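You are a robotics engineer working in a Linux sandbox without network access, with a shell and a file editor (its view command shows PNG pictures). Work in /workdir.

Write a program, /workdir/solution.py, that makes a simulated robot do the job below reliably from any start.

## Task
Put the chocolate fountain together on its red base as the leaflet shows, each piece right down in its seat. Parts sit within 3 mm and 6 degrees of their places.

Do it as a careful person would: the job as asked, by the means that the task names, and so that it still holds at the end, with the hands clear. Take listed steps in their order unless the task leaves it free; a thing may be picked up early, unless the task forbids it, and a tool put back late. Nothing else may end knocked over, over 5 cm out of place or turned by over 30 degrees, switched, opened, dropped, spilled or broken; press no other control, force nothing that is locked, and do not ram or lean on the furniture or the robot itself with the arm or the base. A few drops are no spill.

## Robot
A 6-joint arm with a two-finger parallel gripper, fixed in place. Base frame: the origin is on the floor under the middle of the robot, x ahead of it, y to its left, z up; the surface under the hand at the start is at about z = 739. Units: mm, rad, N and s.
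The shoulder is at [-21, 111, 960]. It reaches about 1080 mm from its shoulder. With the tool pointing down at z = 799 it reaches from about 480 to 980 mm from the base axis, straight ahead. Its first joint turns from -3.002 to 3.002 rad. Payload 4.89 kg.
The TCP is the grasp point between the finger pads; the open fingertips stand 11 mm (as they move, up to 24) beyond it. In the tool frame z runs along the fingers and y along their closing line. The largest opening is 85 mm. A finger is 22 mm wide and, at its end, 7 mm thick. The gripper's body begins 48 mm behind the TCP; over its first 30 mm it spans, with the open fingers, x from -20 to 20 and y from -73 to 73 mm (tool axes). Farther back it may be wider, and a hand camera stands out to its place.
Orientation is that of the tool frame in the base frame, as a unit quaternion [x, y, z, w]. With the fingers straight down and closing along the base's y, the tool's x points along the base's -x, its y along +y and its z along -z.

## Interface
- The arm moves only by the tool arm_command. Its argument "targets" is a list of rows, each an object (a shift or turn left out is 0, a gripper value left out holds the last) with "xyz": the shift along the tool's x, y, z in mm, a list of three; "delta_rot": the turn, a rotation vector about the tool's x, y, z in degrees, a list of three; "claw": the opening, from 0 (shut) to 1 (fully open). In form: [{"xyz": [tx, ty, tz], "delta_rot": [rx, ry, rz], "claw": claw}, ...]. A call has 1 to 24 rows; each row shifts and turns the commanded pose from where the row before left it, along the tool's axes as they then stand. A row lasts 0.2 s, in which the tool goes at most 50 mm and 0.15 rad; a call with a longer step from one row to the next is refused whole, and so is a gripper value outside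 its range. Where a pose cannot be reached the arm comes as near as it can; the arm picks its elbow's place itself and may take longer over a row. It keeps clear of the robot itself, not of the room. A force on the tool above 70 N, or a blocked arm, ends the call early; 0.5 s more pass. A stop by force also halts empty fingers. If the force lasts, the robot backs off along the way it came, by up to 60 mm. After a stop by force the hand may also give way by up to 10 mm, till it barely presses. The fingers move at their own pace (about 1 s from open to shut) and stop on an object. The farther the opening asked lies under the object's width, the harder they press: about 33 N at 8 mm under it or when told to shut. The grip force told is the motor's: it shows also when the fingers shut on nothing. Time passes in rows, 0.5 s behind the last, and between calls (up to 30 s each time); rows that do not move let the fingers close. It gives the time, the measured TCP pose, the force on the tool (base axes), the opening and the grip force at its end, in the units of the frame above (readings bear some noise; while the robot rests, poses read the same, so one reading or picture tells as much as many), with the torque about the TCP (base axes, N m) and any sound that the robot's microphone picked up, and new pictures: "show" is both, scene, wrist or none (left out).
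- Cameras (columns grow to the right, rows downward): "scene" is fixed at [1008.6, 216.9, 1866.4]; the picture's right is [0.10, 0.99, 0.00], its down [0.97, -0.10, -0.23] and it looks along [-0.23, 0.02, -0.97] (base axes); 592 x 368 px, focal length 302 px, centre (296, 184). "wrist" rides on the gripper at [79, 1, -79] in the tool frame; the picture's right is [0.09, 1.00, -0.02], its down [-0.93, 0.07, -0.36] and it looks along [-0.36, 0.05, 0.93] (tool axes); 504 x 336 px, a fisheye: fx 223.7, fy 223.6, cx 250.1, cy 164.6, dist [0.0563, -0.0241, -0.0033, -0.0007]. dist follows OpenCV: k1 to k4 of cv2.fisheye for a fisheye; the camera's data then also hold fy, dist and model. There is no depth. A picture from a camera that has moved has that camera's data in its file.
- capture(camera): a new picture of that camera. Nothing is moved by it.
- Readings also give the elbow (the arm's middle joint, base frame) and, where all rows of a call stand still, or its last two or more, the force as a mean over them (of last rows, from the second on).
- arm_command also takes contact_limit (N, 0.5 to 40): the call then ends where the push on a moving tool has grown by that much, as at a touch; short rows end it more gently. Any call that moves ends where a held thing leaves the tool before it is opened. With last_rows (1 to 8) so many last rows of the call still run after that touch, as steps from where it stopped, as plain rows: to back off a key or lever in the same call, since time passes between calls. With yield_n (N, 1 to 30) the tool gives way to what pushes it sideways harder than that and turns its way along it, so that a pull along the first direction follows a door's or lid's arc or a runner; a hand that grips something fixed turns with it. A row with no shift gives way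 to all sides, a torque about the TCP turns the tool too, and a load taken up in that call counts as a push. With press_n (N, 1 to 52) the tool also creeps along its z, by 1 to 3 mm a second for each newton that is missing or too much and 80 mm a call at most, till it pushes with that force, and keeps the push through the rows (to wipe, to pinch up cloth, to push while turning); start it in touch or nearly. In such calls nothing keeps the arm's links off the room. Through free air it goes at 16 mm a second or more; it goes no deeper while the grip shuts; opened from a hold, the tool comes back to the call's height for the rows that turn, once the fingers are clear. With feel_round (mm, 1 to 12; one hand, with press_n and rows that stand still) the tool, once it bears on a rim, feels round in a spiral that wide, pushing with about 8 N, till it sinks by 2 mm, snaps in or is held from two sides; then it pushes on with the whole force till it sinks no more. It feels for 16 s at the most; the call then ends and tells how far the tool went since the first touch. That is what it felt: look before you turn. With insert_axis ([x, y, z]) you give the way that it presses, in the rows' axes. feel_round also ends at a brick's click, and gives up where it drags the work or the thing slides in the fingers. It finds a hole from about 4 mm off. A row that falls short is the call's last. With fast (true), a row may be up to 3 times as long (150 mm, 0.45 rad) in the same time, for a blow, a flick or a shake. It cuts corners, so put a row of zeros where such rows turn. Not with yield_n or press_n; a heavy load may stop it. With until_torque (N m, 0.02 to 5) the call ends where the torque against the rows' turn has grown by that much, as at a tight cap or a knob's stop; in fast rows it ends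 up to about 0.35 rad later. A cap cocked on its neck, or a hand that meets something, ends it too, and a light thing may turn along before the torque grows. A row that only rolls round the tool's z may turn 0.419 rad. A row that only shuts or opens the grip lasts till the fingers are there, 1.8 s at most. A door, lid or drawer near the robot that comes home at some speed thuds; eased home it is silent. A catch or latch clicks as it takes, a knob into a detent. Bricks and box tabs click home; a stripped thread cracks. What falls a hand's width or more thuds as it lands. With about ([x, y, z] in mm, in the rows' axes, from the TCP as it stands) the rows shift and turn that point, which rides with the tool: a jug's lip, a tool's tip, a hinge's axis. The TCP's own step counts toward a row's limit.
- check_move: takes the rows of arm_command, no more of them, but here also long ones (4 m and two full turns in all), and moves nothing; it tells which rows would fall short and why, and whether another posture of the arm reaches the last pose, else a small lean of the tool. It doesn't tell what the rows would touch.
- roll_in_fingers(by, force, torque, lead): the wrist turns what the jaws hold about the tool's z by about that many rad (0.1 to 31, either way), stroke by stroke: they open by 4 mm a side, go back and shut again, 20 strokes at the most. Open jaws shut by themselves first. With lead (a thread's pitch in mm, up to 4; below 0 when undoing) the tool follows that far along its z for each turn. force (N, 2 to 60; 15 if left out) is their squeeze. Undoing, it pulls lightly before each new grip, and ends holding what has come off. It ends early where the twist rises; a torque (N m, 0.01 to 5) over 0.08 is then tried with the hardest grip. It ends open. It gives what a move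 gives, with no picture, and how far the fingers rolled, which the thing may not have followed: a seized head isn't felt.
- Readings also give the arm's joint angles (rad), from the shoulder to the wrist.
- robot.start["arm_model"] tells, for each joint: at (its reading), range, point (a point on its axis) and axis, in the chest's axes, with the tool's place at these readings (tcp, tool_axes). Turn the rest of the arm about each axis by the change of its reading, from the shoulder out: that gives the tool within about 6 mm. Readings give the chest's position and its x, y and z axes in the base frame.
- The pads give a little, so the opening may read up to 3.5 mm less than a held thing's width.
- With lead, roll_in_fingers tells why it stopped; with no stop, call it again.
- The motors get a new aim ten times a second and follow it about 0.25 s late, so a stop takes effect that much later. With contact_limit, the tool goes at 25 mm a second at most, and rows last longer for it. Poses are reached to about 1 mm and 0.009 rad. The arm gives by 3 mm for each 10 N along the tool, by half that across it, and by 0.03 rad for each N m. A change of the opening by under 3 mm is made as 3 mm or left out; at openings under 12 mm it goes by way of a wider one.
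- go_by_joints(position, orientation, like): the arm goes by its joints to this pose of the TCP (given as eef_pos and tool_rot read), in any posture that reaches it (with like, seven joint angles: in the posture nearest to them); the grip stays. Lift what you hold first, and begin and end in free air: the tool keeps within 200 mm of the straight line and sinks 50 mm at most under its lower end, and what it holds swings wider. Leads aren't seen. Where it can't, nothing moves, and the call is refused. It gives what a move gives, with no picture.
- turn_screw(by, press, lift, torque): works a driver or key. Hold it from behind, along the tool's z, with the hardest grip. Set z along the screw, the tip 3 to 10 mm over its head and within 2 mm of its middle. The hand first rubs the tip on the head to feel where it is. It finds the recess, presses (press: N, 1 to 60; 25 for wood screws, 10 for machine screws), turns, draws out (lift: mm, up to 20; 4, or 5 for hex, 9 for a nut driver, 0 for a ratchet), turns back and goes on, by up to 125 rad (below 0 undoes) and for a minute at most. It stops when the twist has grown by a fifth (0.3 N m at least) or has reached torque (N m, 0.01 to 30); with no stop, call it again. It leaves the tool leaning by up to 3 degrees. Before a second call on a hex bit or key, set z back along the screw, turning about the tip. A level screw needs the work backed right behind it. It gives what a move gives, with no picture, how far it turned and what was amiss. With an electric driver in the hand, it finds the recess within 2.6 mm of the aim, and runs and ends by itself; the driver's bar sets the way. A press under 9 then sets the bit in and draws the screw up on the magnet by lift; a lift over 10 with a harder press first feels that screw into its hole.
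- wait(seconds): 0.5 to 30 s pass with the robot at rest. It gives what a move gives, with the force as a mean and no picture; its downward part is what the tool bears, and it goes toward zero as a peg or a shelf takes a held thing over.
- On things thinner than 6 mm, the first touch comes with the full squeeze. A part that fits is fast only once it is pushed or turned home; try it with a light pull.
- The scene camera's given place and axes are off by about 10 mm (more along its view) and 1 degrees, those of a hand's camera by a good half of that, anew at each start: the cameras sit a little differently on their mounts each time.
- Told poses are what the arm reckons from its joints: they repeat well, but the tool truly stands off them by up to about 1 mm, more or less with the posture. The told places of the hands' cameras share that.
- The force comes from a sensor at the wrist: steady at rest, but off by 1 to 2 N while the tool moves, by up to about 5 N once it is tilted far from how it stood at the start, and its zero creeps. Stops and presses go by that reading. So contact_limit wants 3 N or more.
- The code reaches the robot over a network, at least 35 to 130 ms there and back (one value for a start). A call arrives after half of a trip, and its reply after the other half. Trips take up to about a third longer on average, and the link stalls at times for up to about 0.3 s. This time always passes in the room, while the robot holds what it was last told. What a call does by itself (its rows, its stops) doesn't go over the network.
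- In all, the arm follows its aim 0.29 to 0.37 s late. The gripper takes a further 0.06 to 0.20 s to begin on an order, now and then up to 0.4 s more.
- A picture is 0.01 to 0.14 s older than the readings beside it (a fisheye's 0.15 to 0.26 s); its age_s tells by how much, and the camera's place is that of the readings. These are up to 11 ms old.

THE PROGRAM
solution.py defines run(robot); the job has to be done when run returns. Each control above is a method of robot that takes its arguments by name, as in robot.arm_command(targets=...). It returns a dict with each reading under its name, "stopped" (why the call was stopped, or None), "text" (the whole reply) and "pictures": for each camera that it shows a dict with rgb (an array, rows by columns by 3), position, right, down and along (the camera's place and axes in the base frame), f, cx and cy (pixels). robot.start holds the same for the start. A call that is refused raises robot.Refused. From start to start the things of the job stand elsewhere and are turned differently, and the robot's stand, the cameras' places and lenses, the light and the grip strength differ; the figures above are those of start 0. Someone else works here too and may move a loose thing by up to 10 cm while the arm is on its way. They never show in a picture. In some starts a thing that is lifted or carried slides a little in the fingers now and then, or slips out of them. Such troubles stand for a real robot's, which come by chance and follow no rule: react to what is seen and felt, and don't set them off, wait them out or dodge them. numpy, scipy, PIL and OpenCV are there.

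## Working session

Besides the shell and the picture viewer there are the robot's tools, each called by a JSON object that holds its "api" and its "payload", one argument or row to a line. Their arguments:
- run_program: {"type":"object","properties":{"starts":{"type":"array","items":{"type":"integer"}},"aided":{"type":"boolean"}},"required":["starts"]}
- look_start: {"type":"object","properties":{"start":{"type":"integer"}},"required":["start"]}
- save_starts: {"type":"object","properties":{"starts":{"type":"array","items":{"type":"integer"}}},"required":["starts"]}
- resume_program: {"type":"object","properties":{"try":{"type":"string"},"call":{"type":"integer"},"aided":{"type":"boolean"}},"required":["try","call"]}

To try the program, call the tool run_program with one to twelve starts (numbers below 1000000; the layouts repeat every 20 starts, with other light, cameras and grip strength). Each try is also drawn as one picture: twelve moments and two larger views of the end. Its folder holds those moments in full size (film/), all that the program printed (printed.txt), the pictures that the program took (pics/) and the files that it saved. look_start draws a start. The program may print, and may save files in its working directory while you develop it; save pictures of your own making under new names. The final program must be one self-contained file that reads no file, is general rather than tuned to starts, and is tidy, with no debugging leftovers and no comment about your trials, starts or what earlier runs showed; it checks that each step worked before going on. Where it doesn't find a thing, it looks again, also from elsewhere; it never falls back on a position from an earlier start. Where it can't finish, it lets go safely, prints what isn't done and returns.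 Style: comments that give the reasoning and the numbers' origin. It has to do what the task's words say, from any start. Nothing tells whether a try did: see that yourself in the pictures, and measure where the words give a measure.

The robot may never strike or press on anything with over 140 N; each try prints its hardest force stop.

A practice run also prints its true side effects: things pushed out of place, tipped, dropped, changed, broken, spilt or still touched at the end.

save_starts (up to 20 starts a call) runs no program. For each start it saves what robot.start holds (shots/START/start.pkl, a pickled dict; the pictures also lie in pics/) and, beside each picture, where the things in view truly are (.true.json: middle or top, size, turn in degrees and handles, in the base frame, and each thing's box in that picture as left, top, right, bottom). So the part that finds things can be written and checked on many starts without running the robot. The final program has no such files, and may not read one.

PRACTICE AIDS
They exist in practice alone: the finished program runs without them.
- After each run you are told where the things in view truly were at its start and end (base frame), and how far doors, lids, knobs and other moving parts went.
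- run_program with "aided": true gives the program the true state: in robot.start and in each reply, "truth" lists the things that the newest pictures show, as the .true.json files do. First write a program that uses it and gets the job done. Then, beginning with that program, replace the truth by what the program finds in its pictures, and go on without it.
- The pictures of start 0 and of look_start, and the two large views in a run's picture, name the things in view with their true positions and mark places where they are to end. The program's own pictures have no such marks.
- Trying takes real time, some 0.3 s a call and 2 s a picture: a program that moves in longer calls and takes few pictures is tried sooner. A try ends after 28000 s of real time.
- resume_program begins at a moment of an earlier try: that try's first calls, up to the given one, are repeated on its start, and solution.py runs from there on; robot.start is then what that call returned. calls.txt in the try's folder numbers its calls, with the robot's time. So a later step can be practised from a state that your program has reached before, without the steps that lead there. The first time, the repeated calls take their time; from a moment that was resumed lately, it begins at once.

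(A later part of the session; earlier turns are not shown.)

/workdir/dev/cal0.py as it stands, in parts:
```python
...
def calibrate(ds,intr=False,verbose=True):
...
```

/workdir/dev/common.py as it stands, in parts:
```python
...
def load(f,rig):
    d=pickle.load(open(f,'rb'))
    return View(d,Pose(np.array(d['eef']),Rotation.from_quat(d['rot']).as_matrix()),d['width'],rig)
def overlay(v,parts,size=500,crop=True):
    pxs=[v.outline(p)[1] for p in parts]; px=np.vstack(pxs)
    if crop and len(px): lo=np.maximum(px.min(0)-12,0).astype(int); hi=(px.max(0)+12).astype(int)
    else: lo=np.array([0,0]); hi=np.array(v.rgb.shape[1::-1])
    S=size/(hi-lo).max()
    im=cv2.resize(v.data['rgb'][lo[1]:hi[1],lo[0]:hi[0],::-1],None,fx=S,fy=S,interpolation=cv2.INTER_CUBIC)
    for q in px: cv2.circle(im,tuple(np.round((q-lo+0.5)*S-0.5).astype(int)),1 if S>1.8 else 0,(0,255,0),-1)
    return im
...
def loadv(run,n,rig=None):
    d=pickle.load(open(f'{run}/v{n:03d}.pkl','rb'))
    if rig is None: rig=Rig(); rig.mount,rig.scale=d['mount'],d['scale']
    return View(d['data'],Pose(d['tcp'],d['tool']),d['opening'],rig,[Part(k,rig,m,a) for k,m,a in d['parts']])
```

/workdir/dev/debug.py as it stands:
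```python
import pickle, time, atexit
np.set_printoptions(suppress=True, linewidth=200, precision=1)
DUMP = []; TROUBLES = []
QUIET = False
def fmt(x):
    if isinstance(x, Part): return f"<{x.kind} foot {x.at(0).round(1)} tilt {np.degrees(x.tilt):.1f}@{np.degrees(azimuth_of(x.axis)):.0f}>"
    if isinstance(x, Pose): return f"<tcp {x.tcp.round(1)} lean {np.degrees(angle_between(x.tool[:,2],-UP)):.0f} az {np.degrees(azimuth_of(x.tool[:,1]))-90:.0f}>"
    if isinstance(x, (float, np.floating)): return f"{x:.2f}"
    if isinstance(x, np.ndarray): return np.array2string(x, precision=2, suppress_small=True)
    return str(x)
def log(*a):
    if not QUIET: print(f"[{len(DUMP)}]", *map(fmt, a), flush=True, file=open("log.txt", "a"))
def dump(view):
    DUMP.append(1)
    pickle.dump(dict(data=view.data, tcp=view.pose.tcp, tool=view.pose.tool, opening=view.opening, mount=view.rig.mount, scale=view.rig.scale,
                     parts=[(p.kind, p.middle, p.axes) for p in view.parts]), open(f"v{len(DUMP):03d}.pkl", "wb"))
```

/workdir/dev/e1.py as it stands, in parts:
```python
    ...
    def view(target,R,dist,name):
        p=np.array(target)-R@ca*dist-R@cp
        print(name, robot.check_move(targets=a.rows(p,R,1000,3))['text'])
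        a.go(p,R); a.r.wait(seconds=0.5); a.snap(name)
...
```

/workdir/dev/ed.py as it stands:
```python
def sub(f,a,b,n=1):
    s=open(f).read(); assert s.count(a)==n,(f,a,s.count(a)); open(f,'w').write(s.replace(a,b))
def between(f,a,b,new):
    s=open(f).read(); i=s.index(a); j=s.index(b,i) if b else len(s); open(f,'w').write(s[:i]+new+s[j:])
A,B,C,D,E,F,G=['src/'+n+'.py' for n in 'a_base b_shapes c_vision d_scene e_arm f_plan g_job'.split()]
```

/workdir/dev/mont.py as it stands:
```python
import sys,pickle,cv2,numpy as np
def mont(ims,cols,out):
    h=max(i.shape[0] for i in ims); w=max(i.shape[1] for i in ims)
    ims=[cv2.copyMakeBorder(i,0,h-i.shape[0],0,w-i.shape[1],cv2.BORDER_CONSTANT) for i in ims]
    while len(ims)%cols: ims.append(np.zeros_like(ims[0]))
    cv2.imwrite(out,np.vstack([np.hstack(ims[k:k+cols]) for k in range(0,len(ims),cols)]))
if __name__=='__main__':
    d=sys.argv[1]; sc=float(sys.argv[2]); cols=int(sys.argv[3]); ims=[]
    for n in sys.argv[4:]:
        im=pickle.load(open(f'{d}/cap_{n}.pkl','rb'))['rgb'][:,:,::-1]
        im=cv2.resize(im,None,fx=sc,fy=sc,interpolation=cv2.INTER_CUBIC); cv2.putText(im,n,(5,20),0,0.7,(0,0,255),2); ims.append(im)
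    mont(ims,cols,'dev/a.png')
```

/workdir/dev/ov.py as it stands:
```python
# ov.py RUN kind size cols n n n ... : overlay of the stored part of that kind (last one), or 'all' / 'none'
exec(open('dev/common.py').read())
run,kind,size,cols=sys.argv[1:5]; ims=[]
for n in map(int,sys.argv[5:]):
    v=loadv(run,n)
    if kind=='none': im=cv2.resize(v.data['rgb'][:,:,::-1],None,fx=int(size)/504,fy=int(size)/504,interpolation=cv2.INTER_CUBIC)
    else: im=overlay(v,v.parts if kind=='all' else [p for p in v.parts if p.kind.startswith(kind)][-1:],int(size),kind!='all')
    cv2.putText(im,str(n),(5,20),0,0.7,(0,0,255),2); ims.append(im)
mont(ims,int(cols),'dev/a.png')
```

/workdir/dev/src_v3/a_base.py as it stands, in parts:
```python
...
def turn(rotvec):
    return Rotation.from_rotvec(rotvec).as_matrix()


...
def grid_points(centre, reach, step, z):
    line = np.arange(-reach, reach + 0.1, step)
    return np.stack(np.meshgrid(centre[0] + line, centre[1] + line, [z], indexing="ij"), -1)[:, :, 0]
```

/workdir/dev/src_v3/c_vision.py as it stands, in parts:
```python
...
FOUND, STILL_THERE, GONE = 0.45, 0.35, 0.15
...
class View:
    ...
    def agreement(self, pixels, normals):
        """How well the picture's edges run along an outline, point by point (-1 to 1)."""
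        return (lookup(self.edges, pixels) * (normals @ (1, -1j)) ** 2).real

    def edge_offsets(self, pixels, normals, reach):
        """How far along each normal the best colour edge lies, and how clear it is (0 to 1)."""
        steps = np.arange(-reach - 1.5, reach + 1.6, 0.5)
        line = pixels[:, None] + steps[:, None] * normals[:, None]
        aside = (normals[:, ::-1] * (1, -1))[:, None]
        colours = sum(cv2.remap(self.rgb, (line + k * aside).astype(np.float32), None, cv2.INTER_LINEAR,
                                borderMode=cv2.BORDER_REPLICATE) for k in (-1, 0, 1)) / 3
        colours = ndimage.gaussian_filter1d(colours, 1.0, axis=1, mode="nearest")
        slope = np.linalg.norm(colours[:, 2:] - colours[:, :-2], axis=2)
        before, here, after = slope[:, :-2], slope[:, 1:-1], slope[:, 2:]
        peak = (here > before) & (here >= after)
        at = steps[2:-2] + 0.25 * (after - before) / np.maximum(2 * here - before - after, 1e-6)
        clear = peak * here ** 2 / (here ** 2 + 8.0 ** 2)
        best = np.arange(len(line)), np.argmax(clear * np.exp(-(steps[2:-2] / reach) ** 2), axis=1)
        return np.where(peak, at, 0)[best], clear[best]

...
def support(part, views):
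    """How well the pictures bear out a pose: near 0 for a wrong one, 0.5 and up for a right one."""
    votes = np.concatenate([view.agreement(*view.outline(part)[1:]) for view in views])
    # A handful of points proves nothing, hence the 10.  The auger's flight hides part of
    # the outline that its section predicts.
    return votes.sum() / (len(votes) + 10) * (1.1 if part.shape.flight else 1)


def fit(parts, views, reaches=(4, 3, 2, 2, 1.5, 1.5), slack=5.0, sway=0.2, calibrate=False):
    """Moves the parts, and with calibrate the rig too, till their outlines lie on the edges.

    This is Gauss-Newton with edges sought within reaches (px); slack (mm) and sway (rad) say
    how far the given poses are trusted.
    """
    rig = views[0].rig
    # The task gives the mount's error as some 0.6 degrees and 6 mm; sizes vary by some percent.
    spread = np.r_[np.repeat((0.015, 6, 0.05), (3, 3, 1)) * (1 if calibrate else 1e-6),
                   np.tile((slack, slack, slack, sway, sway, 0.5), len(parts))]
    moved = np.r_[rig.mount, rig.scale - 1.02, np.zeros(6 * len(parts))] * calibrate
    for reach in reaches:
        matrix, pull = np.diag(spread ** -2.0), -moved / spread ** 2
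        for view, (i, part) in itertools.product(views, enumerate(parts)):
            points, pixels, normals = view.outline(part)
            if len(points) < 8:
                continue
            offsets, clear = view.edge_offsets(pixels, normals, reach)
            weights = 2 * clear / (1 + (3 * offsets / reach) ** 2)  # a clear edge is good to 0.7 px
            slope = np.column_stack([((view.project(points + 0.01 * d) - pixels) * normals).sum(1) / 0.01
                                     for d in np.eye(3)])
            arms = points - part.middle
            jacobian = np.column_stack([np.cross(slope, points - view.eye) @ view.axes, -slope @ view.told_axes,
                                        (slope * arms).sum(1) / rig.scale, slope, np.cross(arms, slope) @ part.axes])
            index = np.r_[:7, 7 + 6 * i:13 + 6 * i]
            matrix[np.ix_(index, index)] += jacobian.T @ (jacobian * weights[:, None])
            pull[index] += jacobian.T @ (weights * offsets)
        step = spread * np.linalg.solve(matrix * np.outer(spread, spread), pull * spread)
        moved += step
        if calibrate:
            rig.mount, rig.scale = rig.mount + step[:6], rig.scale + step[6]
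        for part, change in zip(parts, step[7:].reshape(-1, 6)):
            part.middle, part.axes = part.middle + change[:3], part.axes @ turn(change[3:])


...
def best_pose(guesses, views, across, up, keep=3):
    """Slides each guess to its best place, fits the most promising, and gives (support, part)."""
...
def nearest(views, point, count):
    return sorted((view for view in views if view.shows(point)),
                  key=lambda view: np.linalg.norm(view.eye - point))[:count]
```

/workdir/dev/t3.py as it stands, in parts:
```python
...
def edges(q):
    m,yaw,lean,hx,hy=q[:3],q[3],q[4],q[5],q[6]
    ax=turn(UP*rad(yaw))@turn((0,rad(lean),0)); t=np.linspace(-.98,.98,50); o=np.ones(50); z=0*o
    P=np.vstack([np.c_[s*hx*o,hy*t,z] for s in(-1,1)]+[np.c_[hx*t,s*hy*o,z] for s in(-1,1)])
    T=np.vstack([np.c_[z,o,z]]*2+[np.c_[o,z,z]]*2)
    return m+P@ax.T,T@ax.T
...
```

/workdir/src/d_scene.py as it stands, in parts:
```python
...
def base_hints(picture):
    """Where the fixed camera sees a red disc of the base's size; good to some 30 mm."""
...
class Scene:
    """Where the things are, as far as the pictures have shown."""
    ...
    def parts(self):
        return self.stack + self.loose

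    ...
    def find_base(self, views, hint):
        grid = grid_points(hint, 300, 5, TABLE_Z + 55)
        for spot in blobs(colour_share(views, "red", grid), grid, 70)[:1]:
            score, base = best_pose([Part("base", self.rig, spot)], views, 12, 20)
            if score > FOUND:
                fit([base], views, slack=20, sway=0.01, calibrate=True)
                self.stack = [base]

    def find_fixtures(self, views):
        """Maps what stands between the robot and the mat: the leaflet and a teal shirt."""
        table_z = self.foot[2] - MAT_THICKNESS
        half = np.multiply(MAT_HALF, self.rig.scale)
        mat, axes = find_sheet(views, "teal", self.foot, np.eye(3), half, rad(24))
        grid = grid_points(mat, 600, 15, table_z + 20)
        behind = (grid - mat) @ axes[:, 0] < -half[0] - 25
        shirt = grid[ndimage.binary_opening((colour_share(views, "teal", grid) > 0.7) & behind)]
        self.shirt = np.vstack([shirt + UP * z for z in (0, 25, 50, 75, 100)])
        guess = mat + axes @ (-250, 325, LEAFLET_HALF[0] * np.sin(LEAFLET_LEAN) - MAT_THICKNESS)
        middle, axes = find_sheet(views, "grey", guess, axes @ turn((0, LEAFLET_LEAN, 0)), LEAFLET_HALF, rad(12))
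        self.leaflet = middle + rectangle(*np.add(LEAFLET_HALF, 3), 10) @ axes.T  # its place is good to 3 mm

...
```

```bash
cd /workdir && grep -v -e cand -e stock runs/021_start60/log.txt | cut -c1-190 | head -48; echo; grep -v -e cand -e stock runs/021_start70/log.txt | cut -c1-190 | sed -n '1,3p;12,50p'
```

```text
[11] rig [-6.34  3.7   4.44 -4.42  1.49  8.41] 0.9945
[11]   <base foot [769.8 209.  750.8] tilt 0.4@-19> 0.86
[11]   <column piece foot [734.   61.4 750.4] tilt 0.8@119> 0.85
[11]   <column piece foot [822.7 545.9 749.7] tilt 2.1@81> 0.82
[11]   <crown foot [822.8   7.2 750.6] tilt 2.5@-31> 0.81
[11]   <column piece foot [ 811.1 -168.3  750.4] tilt 1.6@134> 0.81
[11]   <medium tier foot [918.1 377.2 738.4] tilt 0.7@48> 0.80
[11]   <auger foot [601.  176.9 750.1] tilt 0.1@27> 0.71
[11]   <basin foot [ 682.4 -114.5  750.7] tilt 0.7@103> 0.70
[11]   <small tier foot [620.4 239.7 750.1] tilt 0.5@62> 0.67
[11]   <large tier foot [602.7 425.7 750.8] tilt 0.4@-151> 0.65
[12]    there? <small tier foot [620.4 239.7 750.1] tilt 0.5@62> 0.47 1 [-0.03  1.68 -2.11]
[12] pick <basin foot [ 682.4 -114.5  750.7] tilt 0.7@103> <tcp [ 679.5 -109.9  784. ] lean 26 az -55> gap 40.24
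[13]   seen <basin foot [ 682.3 -113.9  751.2] tilt 0.3@123> 0.63
[14]   seen <basin foot [ 682.3 -113.8  751.4] tilt 0.2@125> 0.71
[15]   seen <basin foot [ 682.3 -113.7  751.4] tilt 0.0@59> 0.76
[16]   held 0.78 d [0.22 0.04 0.07] rot [-0.05  0.12  0.02] <basin foot [ 682.1 -113.4  751.4] tilt 0.1@-67> w 38.10 F [0.3, 0.18, 1.2]
[17]   held 0.74 d [ 0.05 -0.09 -0.19] rot [ 0.03 -0.   -0.01] <basin foot [ 682.9 -113.2  820.9] tilt 0.1@-51> w 38.10 F [0.41, -0.01, -1.98]
[18]   held 0.76 d [0.38 0.24 0.26] rot [-0.14 -0.04  0.07] <basin foot [769.1 208.6 905.5] tilt 0.2@-83> w 38.10 F [-0.42, -0.51, -0.82]
[18]  stage 31.00 nudge [0. 0. 0.] 25 arrived True off [-0.35  0.27 31.32] push -0.30
[19]   held 0.75 d [0.12 0.06 0.17] rot [-0.02  0.01  0.01] <basin foot [769.8 209.2 837.9] tilt 0.2@-78> w 38.10 F [-0.96, -0.44, -0.79]
[19]  stage 14.00 nudge [0. 0. 0.] 25 arrived True off [ 0.05 -1.2  14.01] push 0.40
[20]   held 0.76 d [ 0.22 -0.17  0.24] rot [-0.   -0.01  0.  ] <basin foot [770.2 207.8 820.3] tilt 0.3@69> w 38.10 F [-0.22, -0.27, -0.28]
[20]   stopped: row 15: the force on the tool changed b <tcp [765.7 207.4 841.2] lean 25 az 15> short [ 0.02 -0.07 -5.31] F [-0.6, 0.0, 1.8]
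[20]  stage -5 nudge [0. 0. 0.] 6.40 arrived False off [-0.02  0.05  0.31] push 2.50
[21]   held 0.75 d [-0.1  -0.02 -0.4 ] rot [-0.06  0.11  0.03] <basin foot [770.1 208.9 807.4] tilt 0.1@1> w 38.10 F [-0.72, -0.17, 1.58]
[23]   released <basin foot [770.1 208.9 807.4] tilt 0.1@1> -> 0.75 <basin foot [770.5 212.1 807.5] tilt 0.1@-26>
[23] SEATED? basin [0.32 3.26 0.74] [0.36 3.24 0.74] 0.12 t 127.00
[23] TROUBLE the basin is not right down in its seat
[29] pick <basin foot [770.5 212.1 807.5] tilt 0.1@-26> <tcp [765.5 211.9 840.9] lean 25 az 2> gap 11.95
[30]   seen <basin foot [770.6 212.2 807.5] tilt 0.1@-139> 0.63
[31]   seen <basin foot [770.6 212.1 807.5] tilt 0.1@-104> 0.74
[32]   seen <basin foot [770.6 212.2 807.4] tilt 0.1@-112> 0.80
[33]   held 0.75 d [0.12 0.36 0.06] rot [-0.01  0.12  0.  ] <basin foot [770.5 212.5 807.3] tilt 0.1@-27> w 38.10 F [0.61, -0.39, 1.24]
[33]   stopped: row 5: the force on the tool changed by <tcp [765.1 211.9 841.1] lean 25 az 2> short [-0.21 -3.43 -5.5 ] F [0.1, -1.5, 1.7]
[33]  stage -5 nudge [0. 0. 0.] 6.00 arrived False off [0.21 3.46 0.5 ] push 0.40
[34]   held 0.74 d [ 0.03  0.05 -0.03] rot [-0.01  0.02  0.  ] <basin foot [770.3 212.8 807.2] tilt 0.1@-16> w 38.10 F [-0.02, -1.12, 1.37]
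[36]   released <basin foot [770.3 212.8 807.2] tilt 0.1@-16> -> 0.80 <basin foot [770.2 212.7 807.3] tilt 0.1@-31>
[36] SEATED? basin [0.07 3.8  0.59] [0.1  3.78 0.59] 0.10 t 178.30
[36] TROUBLE the basin is not right down in its seat
[42] pick <basin foot [770.2 212.7 807.3] tilt 0.1@-31> <tcp [766.  210.  840.8] lean 25 az 32> gap 11.94
[43]   seen <basin foot [770.4 212.6 807.3] tilt 0.0@-95> 0.68
[44]   seen <basin foot [770.4 212.6 807.3] tilt 0.1@-130> 0.66
[45]   seen <basin foot [770.4 212.6 807.4] tilt 0.0@-60> 0.78
[46]   held 0.75 d [ 0.08  0.31 -0.02] rot [-0.01  0.08  0.01] <basin foot [770.2 212.6 807.5] tilt 0.1@16> w 38.10 F [0.14, -0.18, -0.07]
[46]   stopped: row 6: the force on the tool changed by <tcp [765.6 208.9 840.8] lean 25 az 32> short [ 0.06 -3.25 -5.53] F [0.0, -0.4, 0.2]
[46]  stage -5 nudge [0. 0. 0.] 6.00 arrived False off [-0.09  3.17  0.52] push 0.40
[47]   held 0.75 d [ 0.07  0.01 -0.18] rot [-0.1  -0.02  0.05] <basin foot [770.1 212.5 807.4] tilt 0.1@17> w 38.10 F [-0.17, -0.41, 0.24]

[11] rig [33.31  0.38  0.98  4.04 20.59  7.21] 1.0146
[11]   <base foot [683.9 160.3 775.2] tilt 0.8@-14> 0.64
[11]   <column piece foot [796.6  22.  769.4] tilt 0.6@87> 0.63
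[18]   seen <basin foot [ 673.8 -166.6  774.9] tilt 1.4@38> 0.29
[19]   seen <basin foot [ 673.7 -166.5  774.3] tilt 1.3@41> 0.44
[20]    there? <basin foot [ 673.7 -166.5  774.3] tilt 1.3@41> 0.48 1 [-0.25  0.72  0.95]
[20]   seen <basin foot [ 673.3 -165.7  775.1] tilt 1.4@14> 0.48
[21]   held 0.64 d [ 1.33  0.13 -2.05] rot [-0.99  0.65  0.47] <basin foot [ 671.5 -164.5  776.4] tilt 1.6@-31> w 37.30 F [-0.19, 1.18, -0.44]
[21]   SLIP at <tcp [ 669.1 -163.2  833.5] lean 25 az -30> 0.00 stopped in row 6: the held thing left the tool; the commanded pose is now the measured one
[21] TROUBLE the basin slipped out of the fingers
[27] pick <basin foot [ 674.8 -167.9  773.5] tilt 1.7@26> <tcp [ 670.6 -167.5  807.3] lean 23 az -0> gap 51.05
[28]   seen <basin foot [ 674.6 -167.7  773.8] tilt 1.8@19> 0.33
[29]   seen <basin foot [ 673.7 -167.3  775.3] tilt 1.5@9> 0.53
[30]   seen <basin foot [ 672.7 -167.1  776.4] tilt 1.8@-4> 0.72
[30]   SLIP at <tcp [ 669.9 -167.4  808.9] lean 24 az -0> 0.00 None
[30] TROUBLE the basin slipped out of the fingers
[36] pick <basin foot [ 675.6 -169.5  775.2] tilt 1.6@20> <tcp [ 673.9 -164.8  808.9] lean 25 az -60> gap 39.80
[37]   seen <basin foot [ 675.7 -169.3  775.4] tilt 1.3@10> 0.28
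[38]   seen <basin foot [ 675.2 -169.4  774.2] tilt 1.6@12> 0.40
[39]    there? <basin foot [ 675.2 -169.4  774.2] tilt 1.6@12> 0.46 1 [-0.41  0.31  1.19]
[39]   seen <basin foot [ 675.  -169.1  775.2] tilt 1.7@-4> 0.46
[39]   SLIP at <tcp [ 674.9 -164.5  811.9] lean 25 az -60> 0.00 None
[39] TROUBLE the basin slipped out of the fingers
[39]   stopped: row 3: the held thing left the tool; th <tcp [ 671.5 -160.6  820. ] lean 25 az -60> short [-5.18 12.79 32.8 ] F [0.1, 0.1, -0.8]
[45] pick <basin foot [ 663.9 -178.6  776. ] tilt 1.6@29> <tcp [ 660.2 -180.6  809.8] lean 23 az 29> gap 60
[46]   seen <basin foot [ 663.3 -179.2  774.9] tilt 2.1@28> 0.35
[47]   seen <basin foot [ 663.  -179.1  775.2] tilt 1.6@40> 0.50
[48]   seen <basin foot [ 661.5 -178.9  776.4] tilt 1.7@29> 0.70
[48]   SLIP at <tcp [ 658.7 -181.4  809.7] lean 23 az 29> 0.00 None
[48] TROUBLE the basin slipped out of the fingers
[54] pick <basin foot [ 664.7 -179.7  773.6] tilt 1.6@25> <tcp [ 662.8 -183.6  807.3] lean 24 az 58> gap 60
[55]   seen <basin foot [ 664.7 -179.8  773.3] tilt 1.1@21> 0.35
[56]    there? <basin foot [ 664.7 -179.8  773.3] tilt 1.1@21> 0.44 1 [-0.75 -0.26  1.62]
[56]   seen <basin foot [ 664.2 -179.6  774.3] tilt 1.5@10> 0.41
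[57]   seen <basin foot [ 663.7 -180.9  776.2] tilt 1.8@51> 0.64
[57]   SLIP at <tcp [ 662.4 -185.8  812. ] lean 24 az 58> 0.00 None
[57] TROUBLE the basin slipped out of the fingers
[57]   stopped: row 3: the held thing left the tool; th <tcp [ 659.7 -188.7  819.7] lean 24 az 58> short [ -6.44 -12.93  33.42] F [0.4, 0.3, -1.1]
[63]    there? <crown foot [ 861.4 -133.5  763.4] tilt 7.0@-52> 0.49 1 [-3.12 -1.07 -0.15]
[63] pick <basin foot [ 654.7 -170.8  775.6] tilt 1.4@28> <tcp [ 650.6 -169.   809.3] lean 24 az -16> gap 42.48
[64]   seen <basin foot [ 654.7 -170.6  775.6] tilt 1.3@16> 0.30
[65]   seen <basin foot [ 654.2 -170.6  774.7] tilt 1.4@16> 0.44
```

```bash
cd /workdir && cat > dev/t1.py <<'P'
exec(open('dev/common.py').read())
d='runs/021_start60'
p0=[p for p in loadv(d,21).parts if p.kind=='basin'][0]; b0=loadv(d,21).parts[0]
for n in (18,19,20,21,22,23):
    v=loadv(d,n); s,p=best_pose([p0],[v],4,0); v.parts=[p] if n>20 else v.parts; s2,b=best_pose([b0],[v],4,0); print(n,fmt(v.pose),v.opening,fmt(s),fmt(p),fmt(s2),fmt(b))
P
python3 dev/t1.py; sed -n '68,86p' runs/021_start60/calls.txt | cut -c1-260; python3 dev/ov.py runs/021_start60 none 600 3 21 22 23
```

```text
18 <tcp [764.6 206.8 939.2] lean 25 az 15> 38.1 0.12 <basin foot [771.7 210.1 808.4] tilt 1.7@-150> 0.62 <base foot [770.4 208.4 752.6] tilt 0.9@99>
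19 <tcp [765.3 207.3 871.8] lean 25 az 15> 38.1 0.08 <basin foot [770.5 209.1 804.6] tilt 0.9@110> 0.73 <base foot [770.2 209.7 755.9] tilt 1.4@-145>
20 <tcp [765.8 206.4 854.5] lean 25 az 15> 38.1 0.14 <basin foot [769.1 208.5 807.3] tilt 0.5@-25> 0.66 <base foot [770.4 208.7 756.9] tilt 2.6@154>
21 <tcp [765.7 207.4 841.2] lean 25 az 15> 38.1 0.75 <basin foot [770.1 208.9 807.5] tilt 0.1@-1> 0.60 <base foot [769.6 209.1 749.9] tilt 4.0@13>
22 <tcp [765.7 207.3 841.2] lean 25 az 15> 58.5 0.77 <basin foot [770.5 212.1 807.4] tilt 0.1@-16> 0.63 <base foot [770.  212.2 750. ] tilt 3.8@12>
23 <tcp [747.  202.9 881.4] lean 25 az 15> 58.5 0.72 <basin foot [770.4 212.1 807.6] tilt 0.1@-49> 0.60 <base foot [770.4 212.8 748.7] tilt 3.6@10>
68 120.7 s wait
69 120.8 s capture
70 122.2 s arm_command
71 123.3 s wait
72 123.3 s capture
73 125.9 s arm_command
74 127.0 s wait
75 127.1 s capture
76 128.2 s arm_command
77 130.9 s arm_command
78 134.4 s arm_command
79 135.5 s wait
80 135.5 s capture
81 137.3 s arm_command
82 138.4 s wait
83 138.5 s capture
84 140.3 s arm_command
85 141.3 s wait
86 141.4 s capture
```

View /workdir/dev/a.png

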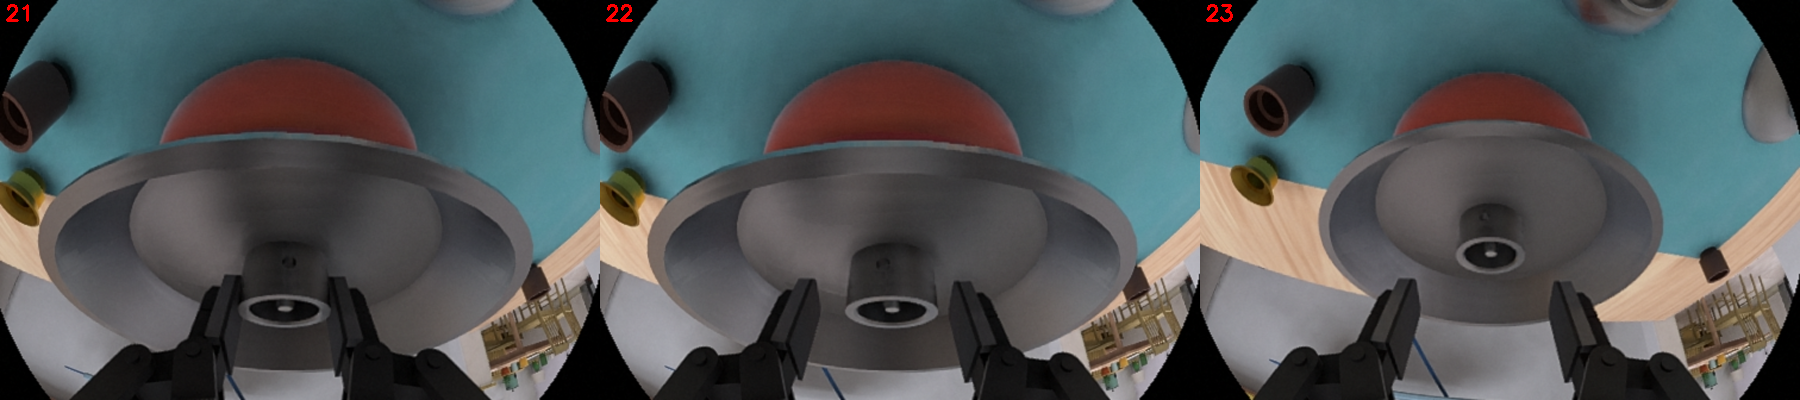

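```bash
cd /workdir && grep -h "rig" runs/0{16,17,20,21}*/log.txt | cut -c1-100; grep -h "<base foot" runs/0{16,17,20,21}*/log.txt | grep -v there | awk '{printf "%s ", $NF}'; cat > dev/t1.py <<'P'
exec(open('dev/common.py').read())
d='runs/021_start70'
st=pickle.load(open(d+'/start.pkl','rb'))
sc=Scene(); rig=sc.rig
V=[loadv(d,k,rig) for k in range(1,12)]
for v in V: v.parts=[]
sc.find_base(V[:5],base_hints(st['pictures']['scene'])[0]); b=sc.stack[0]
print(fmt(b),rig.mount*[1e3,1e3,1e3,1,1,1],rig.scale,[round(support(b,[v]),2) for v in V])
ims=[overlay(v,[b],300) for v in V]
for r in (12,12,10,8,6,4,3,2,2,1.5,1.5)[:0]: pass
fit([b],V,(12,12,10,8,6,4,3,2,2,1.5,1.5),slack=20,sway=0.01,calibrate=True)
print(fmt(b),rig.mount*[1e3,1e3,1e3,1,1,1],rig.scale,[round(support(b,[v]),2) for v in V])
mont([overlay(v,[b],380) for v in V],4,'dev/a.png')
P
python3 dev/t1.py
```

```text
[11] rig [ -1.   -10.9   -8.06  -1.89  -0.93   2.65] 1.0162
[11] rig [-0.85 -5.38  4.36  3.53  1.55 -0.41] 1.0605
[11] rig [-4.55  1.68 -3.51  2.   -0.23  5.53] 1.0022
[11] rig [-9.15  1.74  7.35 -6.84 -3.06  2.02] 1.0439
[11] rig [ 7.76  7.56  3.81 -0.45 -6.14  2.68] 0.9967
[11] rig [-8.48 -5.73  1.4   5.28 -1.22  1.9 ] 1.0548
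[11] rig [ 1.13  7.37  6.91 -1.02  0.6   0.86] 1.0468
[11] rig [-1.55  7.77 -6.92 -1.1   2.73 -3.32] 0.9897
[11] rig [-1.28 -9.48 10.04  5.38 -2.08 -4.72] 1.0431
[11] rig [ 5.26 -3.31  3.83  1.39  0.26 -4.07] 1.0357
[11] rig [-20.1    3.21   0.26  -2.7   -0.93  -0.54] 0.9833
[11] rig [ 0.25  3.91  1.96  0.48 -1.19  3.57] 0.9939
[11] rig [-3.05  5.1   5.9   7.91  6.03  6.99] 1.0296
[11] rig [-1.94 -0.64  2.05 -2.22 -5.69  7.71] 1.0008
[11] rig [-1.04  9.48  5.4  -4.2  -2.24  3.48] 0.9898
[11] rig [-11.41  -3.83   8.53  -1.49  -2.64   3.88] 1.0049
[11] rig [ 3.17 -0.01  4.    2.32  5.7  -6.96] 0.9909
[11] rig [-5.48  8.62 -9.27  3.11 -0.5   2.59] 1.0346
[11] rig [ 5.73  4.83 -0.69 -0.02  0.77  1.58] 1.0263
[11] rig [-1.84  7.41 -0.93 -0.28 -0.21 -4.29] 1.0453
[93] TROUBLE the column piece is not right down in its seat
[112] TROUBLE the column piece is not right down in its seat
[131] TROUBLE the column piece is not right down in its seat
[11] rig [  4.14 -11.08   0.05  -4.69   0.96  -0.7 ] 1.0450
[45] TROUBLE the auger is not right down in its seat
[11] rig [ -0.21  -2.72 -18.61  -2.36   0.75  -0.82] 0.9854
[11] rig [-6.34  3.7   4.44 -4.42  1.49  8.41] 0.9945
[23] TROUBLE the basin is not right down in its seat
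[36] TROUBLE the basin is not right down in its seat
[49] TROUBLE the basin is not right down in its seat
[11] rig [-10.46   5.22   0.3    3.32   4.71  -0.96] 1.0284
[11] rig [-2.07  3.48 -5.49  0.23  0.98 -3.61] 1.0012
[11] rig [ 6.49 -1.84 12.55  4.28 -4.79  4.63] 0.9969
[11] rig [ 1.23  3.99  6.79 -5.96  3.1  -3.51] 1.0557
[11] rig [33.31  0.38  0.98  4.04 20.59  7.21] 1.0146
0.87 0.84 0.83 0.87 0.85 0.84 0.85 0.80 0.83 0.81 0.83 0.84 0.82 0.85 0.84 0.87 0.83 0.83 0.88 0.87 0.86 0.83 0.86 0.79 0.85 0.86 0.84 0.64 <base foot [672.6 156.1 780. ] tilt 0.5@-139> [12.53  0.36  2.6   2.29  0.37  3.59] 0.9930494244873472 [np.float64(0.77), np.float64(0.8), np.float64(0.81), np.float64(0.79), np.float64(0.76), np.float64(0.08), np.float64(0.09), np.float64(0.49), np.float64(0.14), np.float64(0.05), np.float64(0.09)]
<base foot [684.  160.2 778. ] tilt 0.7@-15> [35.96 -0.71  1.46  4.36 22.6   4.49] 1.018281938490069 [np.float64(0.75), np.float64(0.78), np.float64(0.75), np.float64(0.76), np.float64(0.72), np.float64(0.23), np.float64(0.75), np.float64(0.77), np.float64(0.2), np.float64(0.21), np.float64(0.8)]
```

View /workdir/dev/a.png

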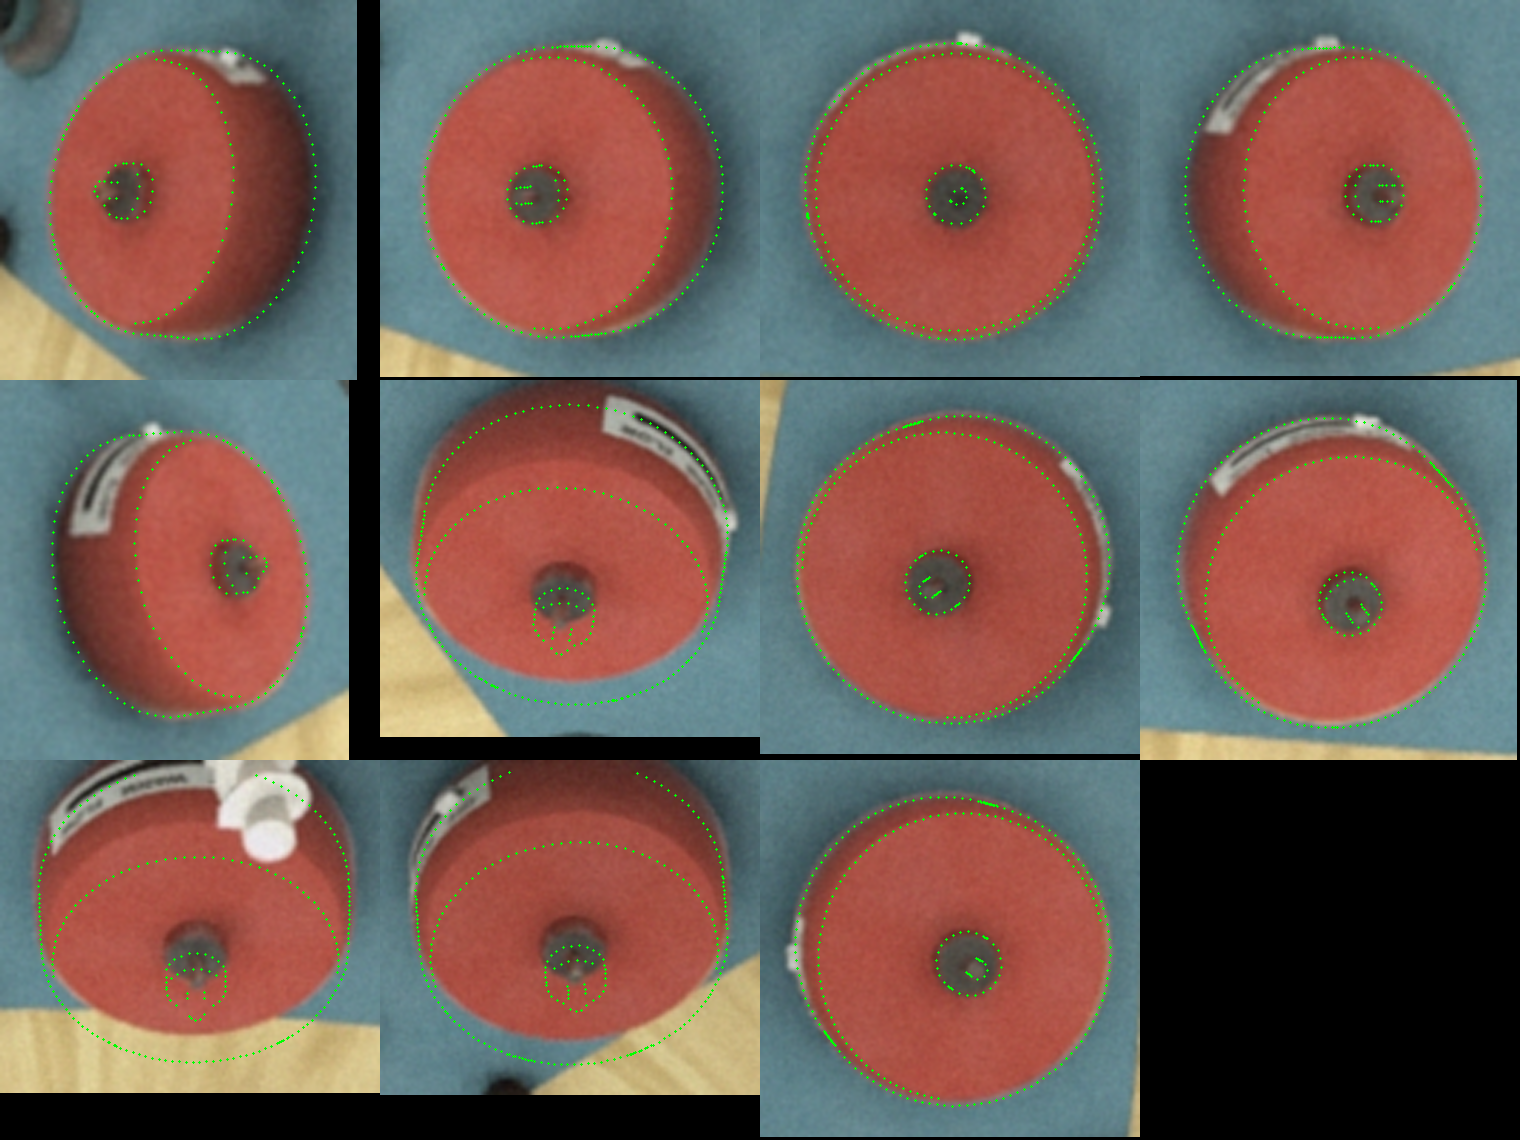

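```bash
cd /workdir && python3 - <<'P'
exec(open('dev/ed.py').read())
sub(C,'''    def edge_offsets(self''','''    def best_shift(self, pixels, normals, reach):
        """The shift within reach (px) that lays a whole outline best on the edges."""
        shifts = grid_points((0, 0), reach, 1, 0)[..., :2].reshape(-1, 2)
        return shifts[self.agreement(pixels + shifts[:, None], normals).sum(1).argmax()]

    def edge_offsets(self''')
sub(C,'''slack=5.0, sway=0.2, calibrate=False):''','''slack=5.0, sway=0.2, roam=0, calibrate=False):''')
sub(C,'''    This is Gauss-Newton with edges sought within reaches (px); slack (mm) and sway (rad) say
    how far the given poses are trusted.
''','''    This is Gauss-Newton with edges sought within reaches (px) of each outline, which as a whole
    may be off by roam (px); slack (mm) and sway (rad) say how far the given poses are trusted.
''')
sub(C,"np.tile((slack, slack, slack, sway, sway, 0.5), len(parts))]","np.tile(np.r_[slack * np.ones(3), sway, sway, 0.5], len(parts))]")
sub(C,"""            offsets, clear = view.edge_offsets(pixels, normals, reach)
""","""            shift = view.best_shift(pixels, normals, roam)
            offsets, clear = view.edge_offsets(pixels + shift, normals, reach)
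""")
sub(C,"jacobian.T @ (weights * offsets)","jacobian.T @ (weights * (offsets + normals @ shift))")
sub(D,'''    def find_fixtures(self''','''    def calibrate(self, views):
        """Fits the rig to pictures of the base; False unless every one of them then shows it clearly."""
        fit(self.stack, views, (8, 6, 4, 4), slack=20, sway=0.01, roam=35, calibrate=True)
        fit(self.stack, views, slack=20, sway=0.01, calibrate=True)
        self.stack[0].views = list(views)
        return all(support(self.stack[0], [view]) > FOUND for view in nearest(views, self.foot, len(views)))

    def find_fixtures(self''')
P
cat > dev/t_cal.py <<'P'
exec(open('dev/common.py').read())
rng=np.random.default_rng(1)
for d in sys.argv[1:]:
  st=pickle.load(open(d+'/start.pkl','rb')); D=pickle.load(open(d+'/scene.pkl','rb')); out=[]
  for k in range(3):
    sc=Scene(); rig=sc.rig; t0=time.time()
    V=[loadv(d,k,rig) for k in range(1,12)]
    for v in V: v.parts=[]
    if k:
        r,t=rng.normal(0,0.012,3),rng.normal(0,5,3)
        for v in V: v.data=dict(v.data,position=v.data['position']+v.told_axes@t); v.told_axes=v.told_axes@turn(r)
    sc.find_base(V[:5],base_hints(st['pictures']['scene'])[0])
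    if not sc.stack: out.append('NOBASE'); continue
    b=sc.stack[0]; e0=b.middle.copy()
    ok=sc.calibrate(V)
    out.append(f"{ok} {min(support(b,[v]) for v in V):.2f} e0 {np.linalg.norm(e0-b.middle):.0f} e {np.linalg.norm(b.middle-D['parts'][0][1]):.1f} {time.time()-t0:.0f}s")
  print(d[-2:],' | '.join(out),flush=True)
P
(python3 dev/t_cal.py runs/021_* runs/020_* > dev/o1.txt & python3 dev/t_cal.py runs/016_* runs/017_* > dev/o2.txt; wait); cat dev/o1.txt dev/o2.txt
```

```text
60 True 0.78 e0 12 e 0.1 2s | True 0.78 e0 6 e 0.1 2s | True 0.78 e0 9 e 0.1 2s
61 True 0.73 e0 8 e 0.1 2s | True 0.72 e0 7 e 0.1 2s | True 0.72 e0 8 e 0.1 2s
62 True 0.79 e0 4 e 0.2 2s | True 0.80 e0 9 e 0.1 2s | True 0.80 e0 9 e 0.2 2s
64 True 0.75 e0 4 e 0.3 2s | True 0.75 e0 11 e 0.3 2s | True 0.75 e0 7 e 0.3 2s
68 True 0.79 e0 9 e 0.1 2s | True 0.79 e0 7 e 0.1 2s | True 0.79 e0 16 e 0.1 2s
70 True 0.74 e0 23 e 16.1 2s | True 0.74 e0 27 e 16.1 2s | True 0.74 e0 22 e 16.0 2s
43 True 0.78 e0 4 e 0.1 2s | True 0.78 e0 13 e 0.1 2s | True 0.78 e0 18 e 0.1 2s
45 True 0.81 e0 6 e 0.5 2s | True 0.81 e0 5 e 0.5 2s | True 0.81 e0 16 e 0.6 2s
46 True 0.70 e0 7 e 0.1 2s | True 0.70 e0 11 e 0.1 2s | True 0.70 e0 9 e 0.1 2s
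47 True 0.76 e0 8 e 0.2 2s | True 0.75 e0 6 e 0.3 2s | True 0.75 e0 9 e 0.2 2s
49 True 0.81 e0 2 e 0.5 2s | True 0.82 e0 7 e 0.6 2s | True 0.81 e0 1 e 0.5 2s
55 True 0.80 e0 5 e 0.1 2s | True 0.80 e0 4 e 0.0 2s | True 0.80 e0 9 e 0.1 2s
57 True 0.80 e0 4 e 0.3 2s | True 0.80 e0 9 e 0.3 2s | True 0.80 e0 8 e 0.3 2s
59 True 0.76 e0 3 e 0.2 2s | True 0.76 e0 6 e 0.2 2s | True 0.76 e0 13 e 0.2 2s
11 True 0.80 e0 3 e 0.2 2s | True 0.79 e0 8 e 0.2 2s | True 0.79 e0 4 e 0.2 2s
12 True 0.77 e0 3 e 0.2 2s | True 0.77 e0 3 e 0.2 2s | True 0.77 e0 16 e 0.2 2s
14 True 0.68 e0 12 e 0.1 2s | True 0.69 e0 6 e 0.1 2s | True 0.68 e0 11 e 0.1 2s
17 True 0.81 e0 7 e 0.4 2s | True 0.81 e0 10 e 0.3 2s | True 0.81 e0 7 e 0.3 2s
24 True 0.76 e0 5 e 0.2 2s | True 0.77 e0 9 e 0.2 2s | True 0.76 e0 7 e 0.1 2s
28 True 0.78 e0 5 e 0.2 2s | True 0.78 e0 8 e 0.2 2s | True 0.78 e0 5 e 0.2 2s
35 True 0.79 e0 1 e 0.1 2s | True 0.79 e0 10 e 0.1 2s | True 0.79 e0 14 e 0.1 2s
36 True 0.74 e0 3 e 0.1 2s | True 0.74 e0 5 e 0.1 2s | True 0.74 e0 9 e 0.1 2s
37 True 0.75 e0 9 e 0.2 2s | True 0.75 e0 10 e 0.2 2s | True 0.75 e0 5 e 0.2 2s
38 True 0.74 e0 5 e 0.1 2s | True 0.74 e0 7 e 0.1 2s | True 0.74 e0 7 e 0.1 2s
39 True 0.78 e0 5 e 0.2 2s | True 0.77 e0 10 e 0.2 2s | True 0.77 e0 3 e 0.2 2s
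40 True 0.77 e0 4 e 0.1 2s | True 0.77 e0 10 e 0.1 2s | True 0.77 e0 9 e 0.1 2s
41 True 0.77 e0 17 e 0.2 2s | True 0.77 e0 22 e 0.2 2s | NOBASE
42 True 0.76 e0 8 e 0.1 2s | True 0.76 e0 14 e 0.1 2s | True 0.76 e0 18 e 0.1 2s
```

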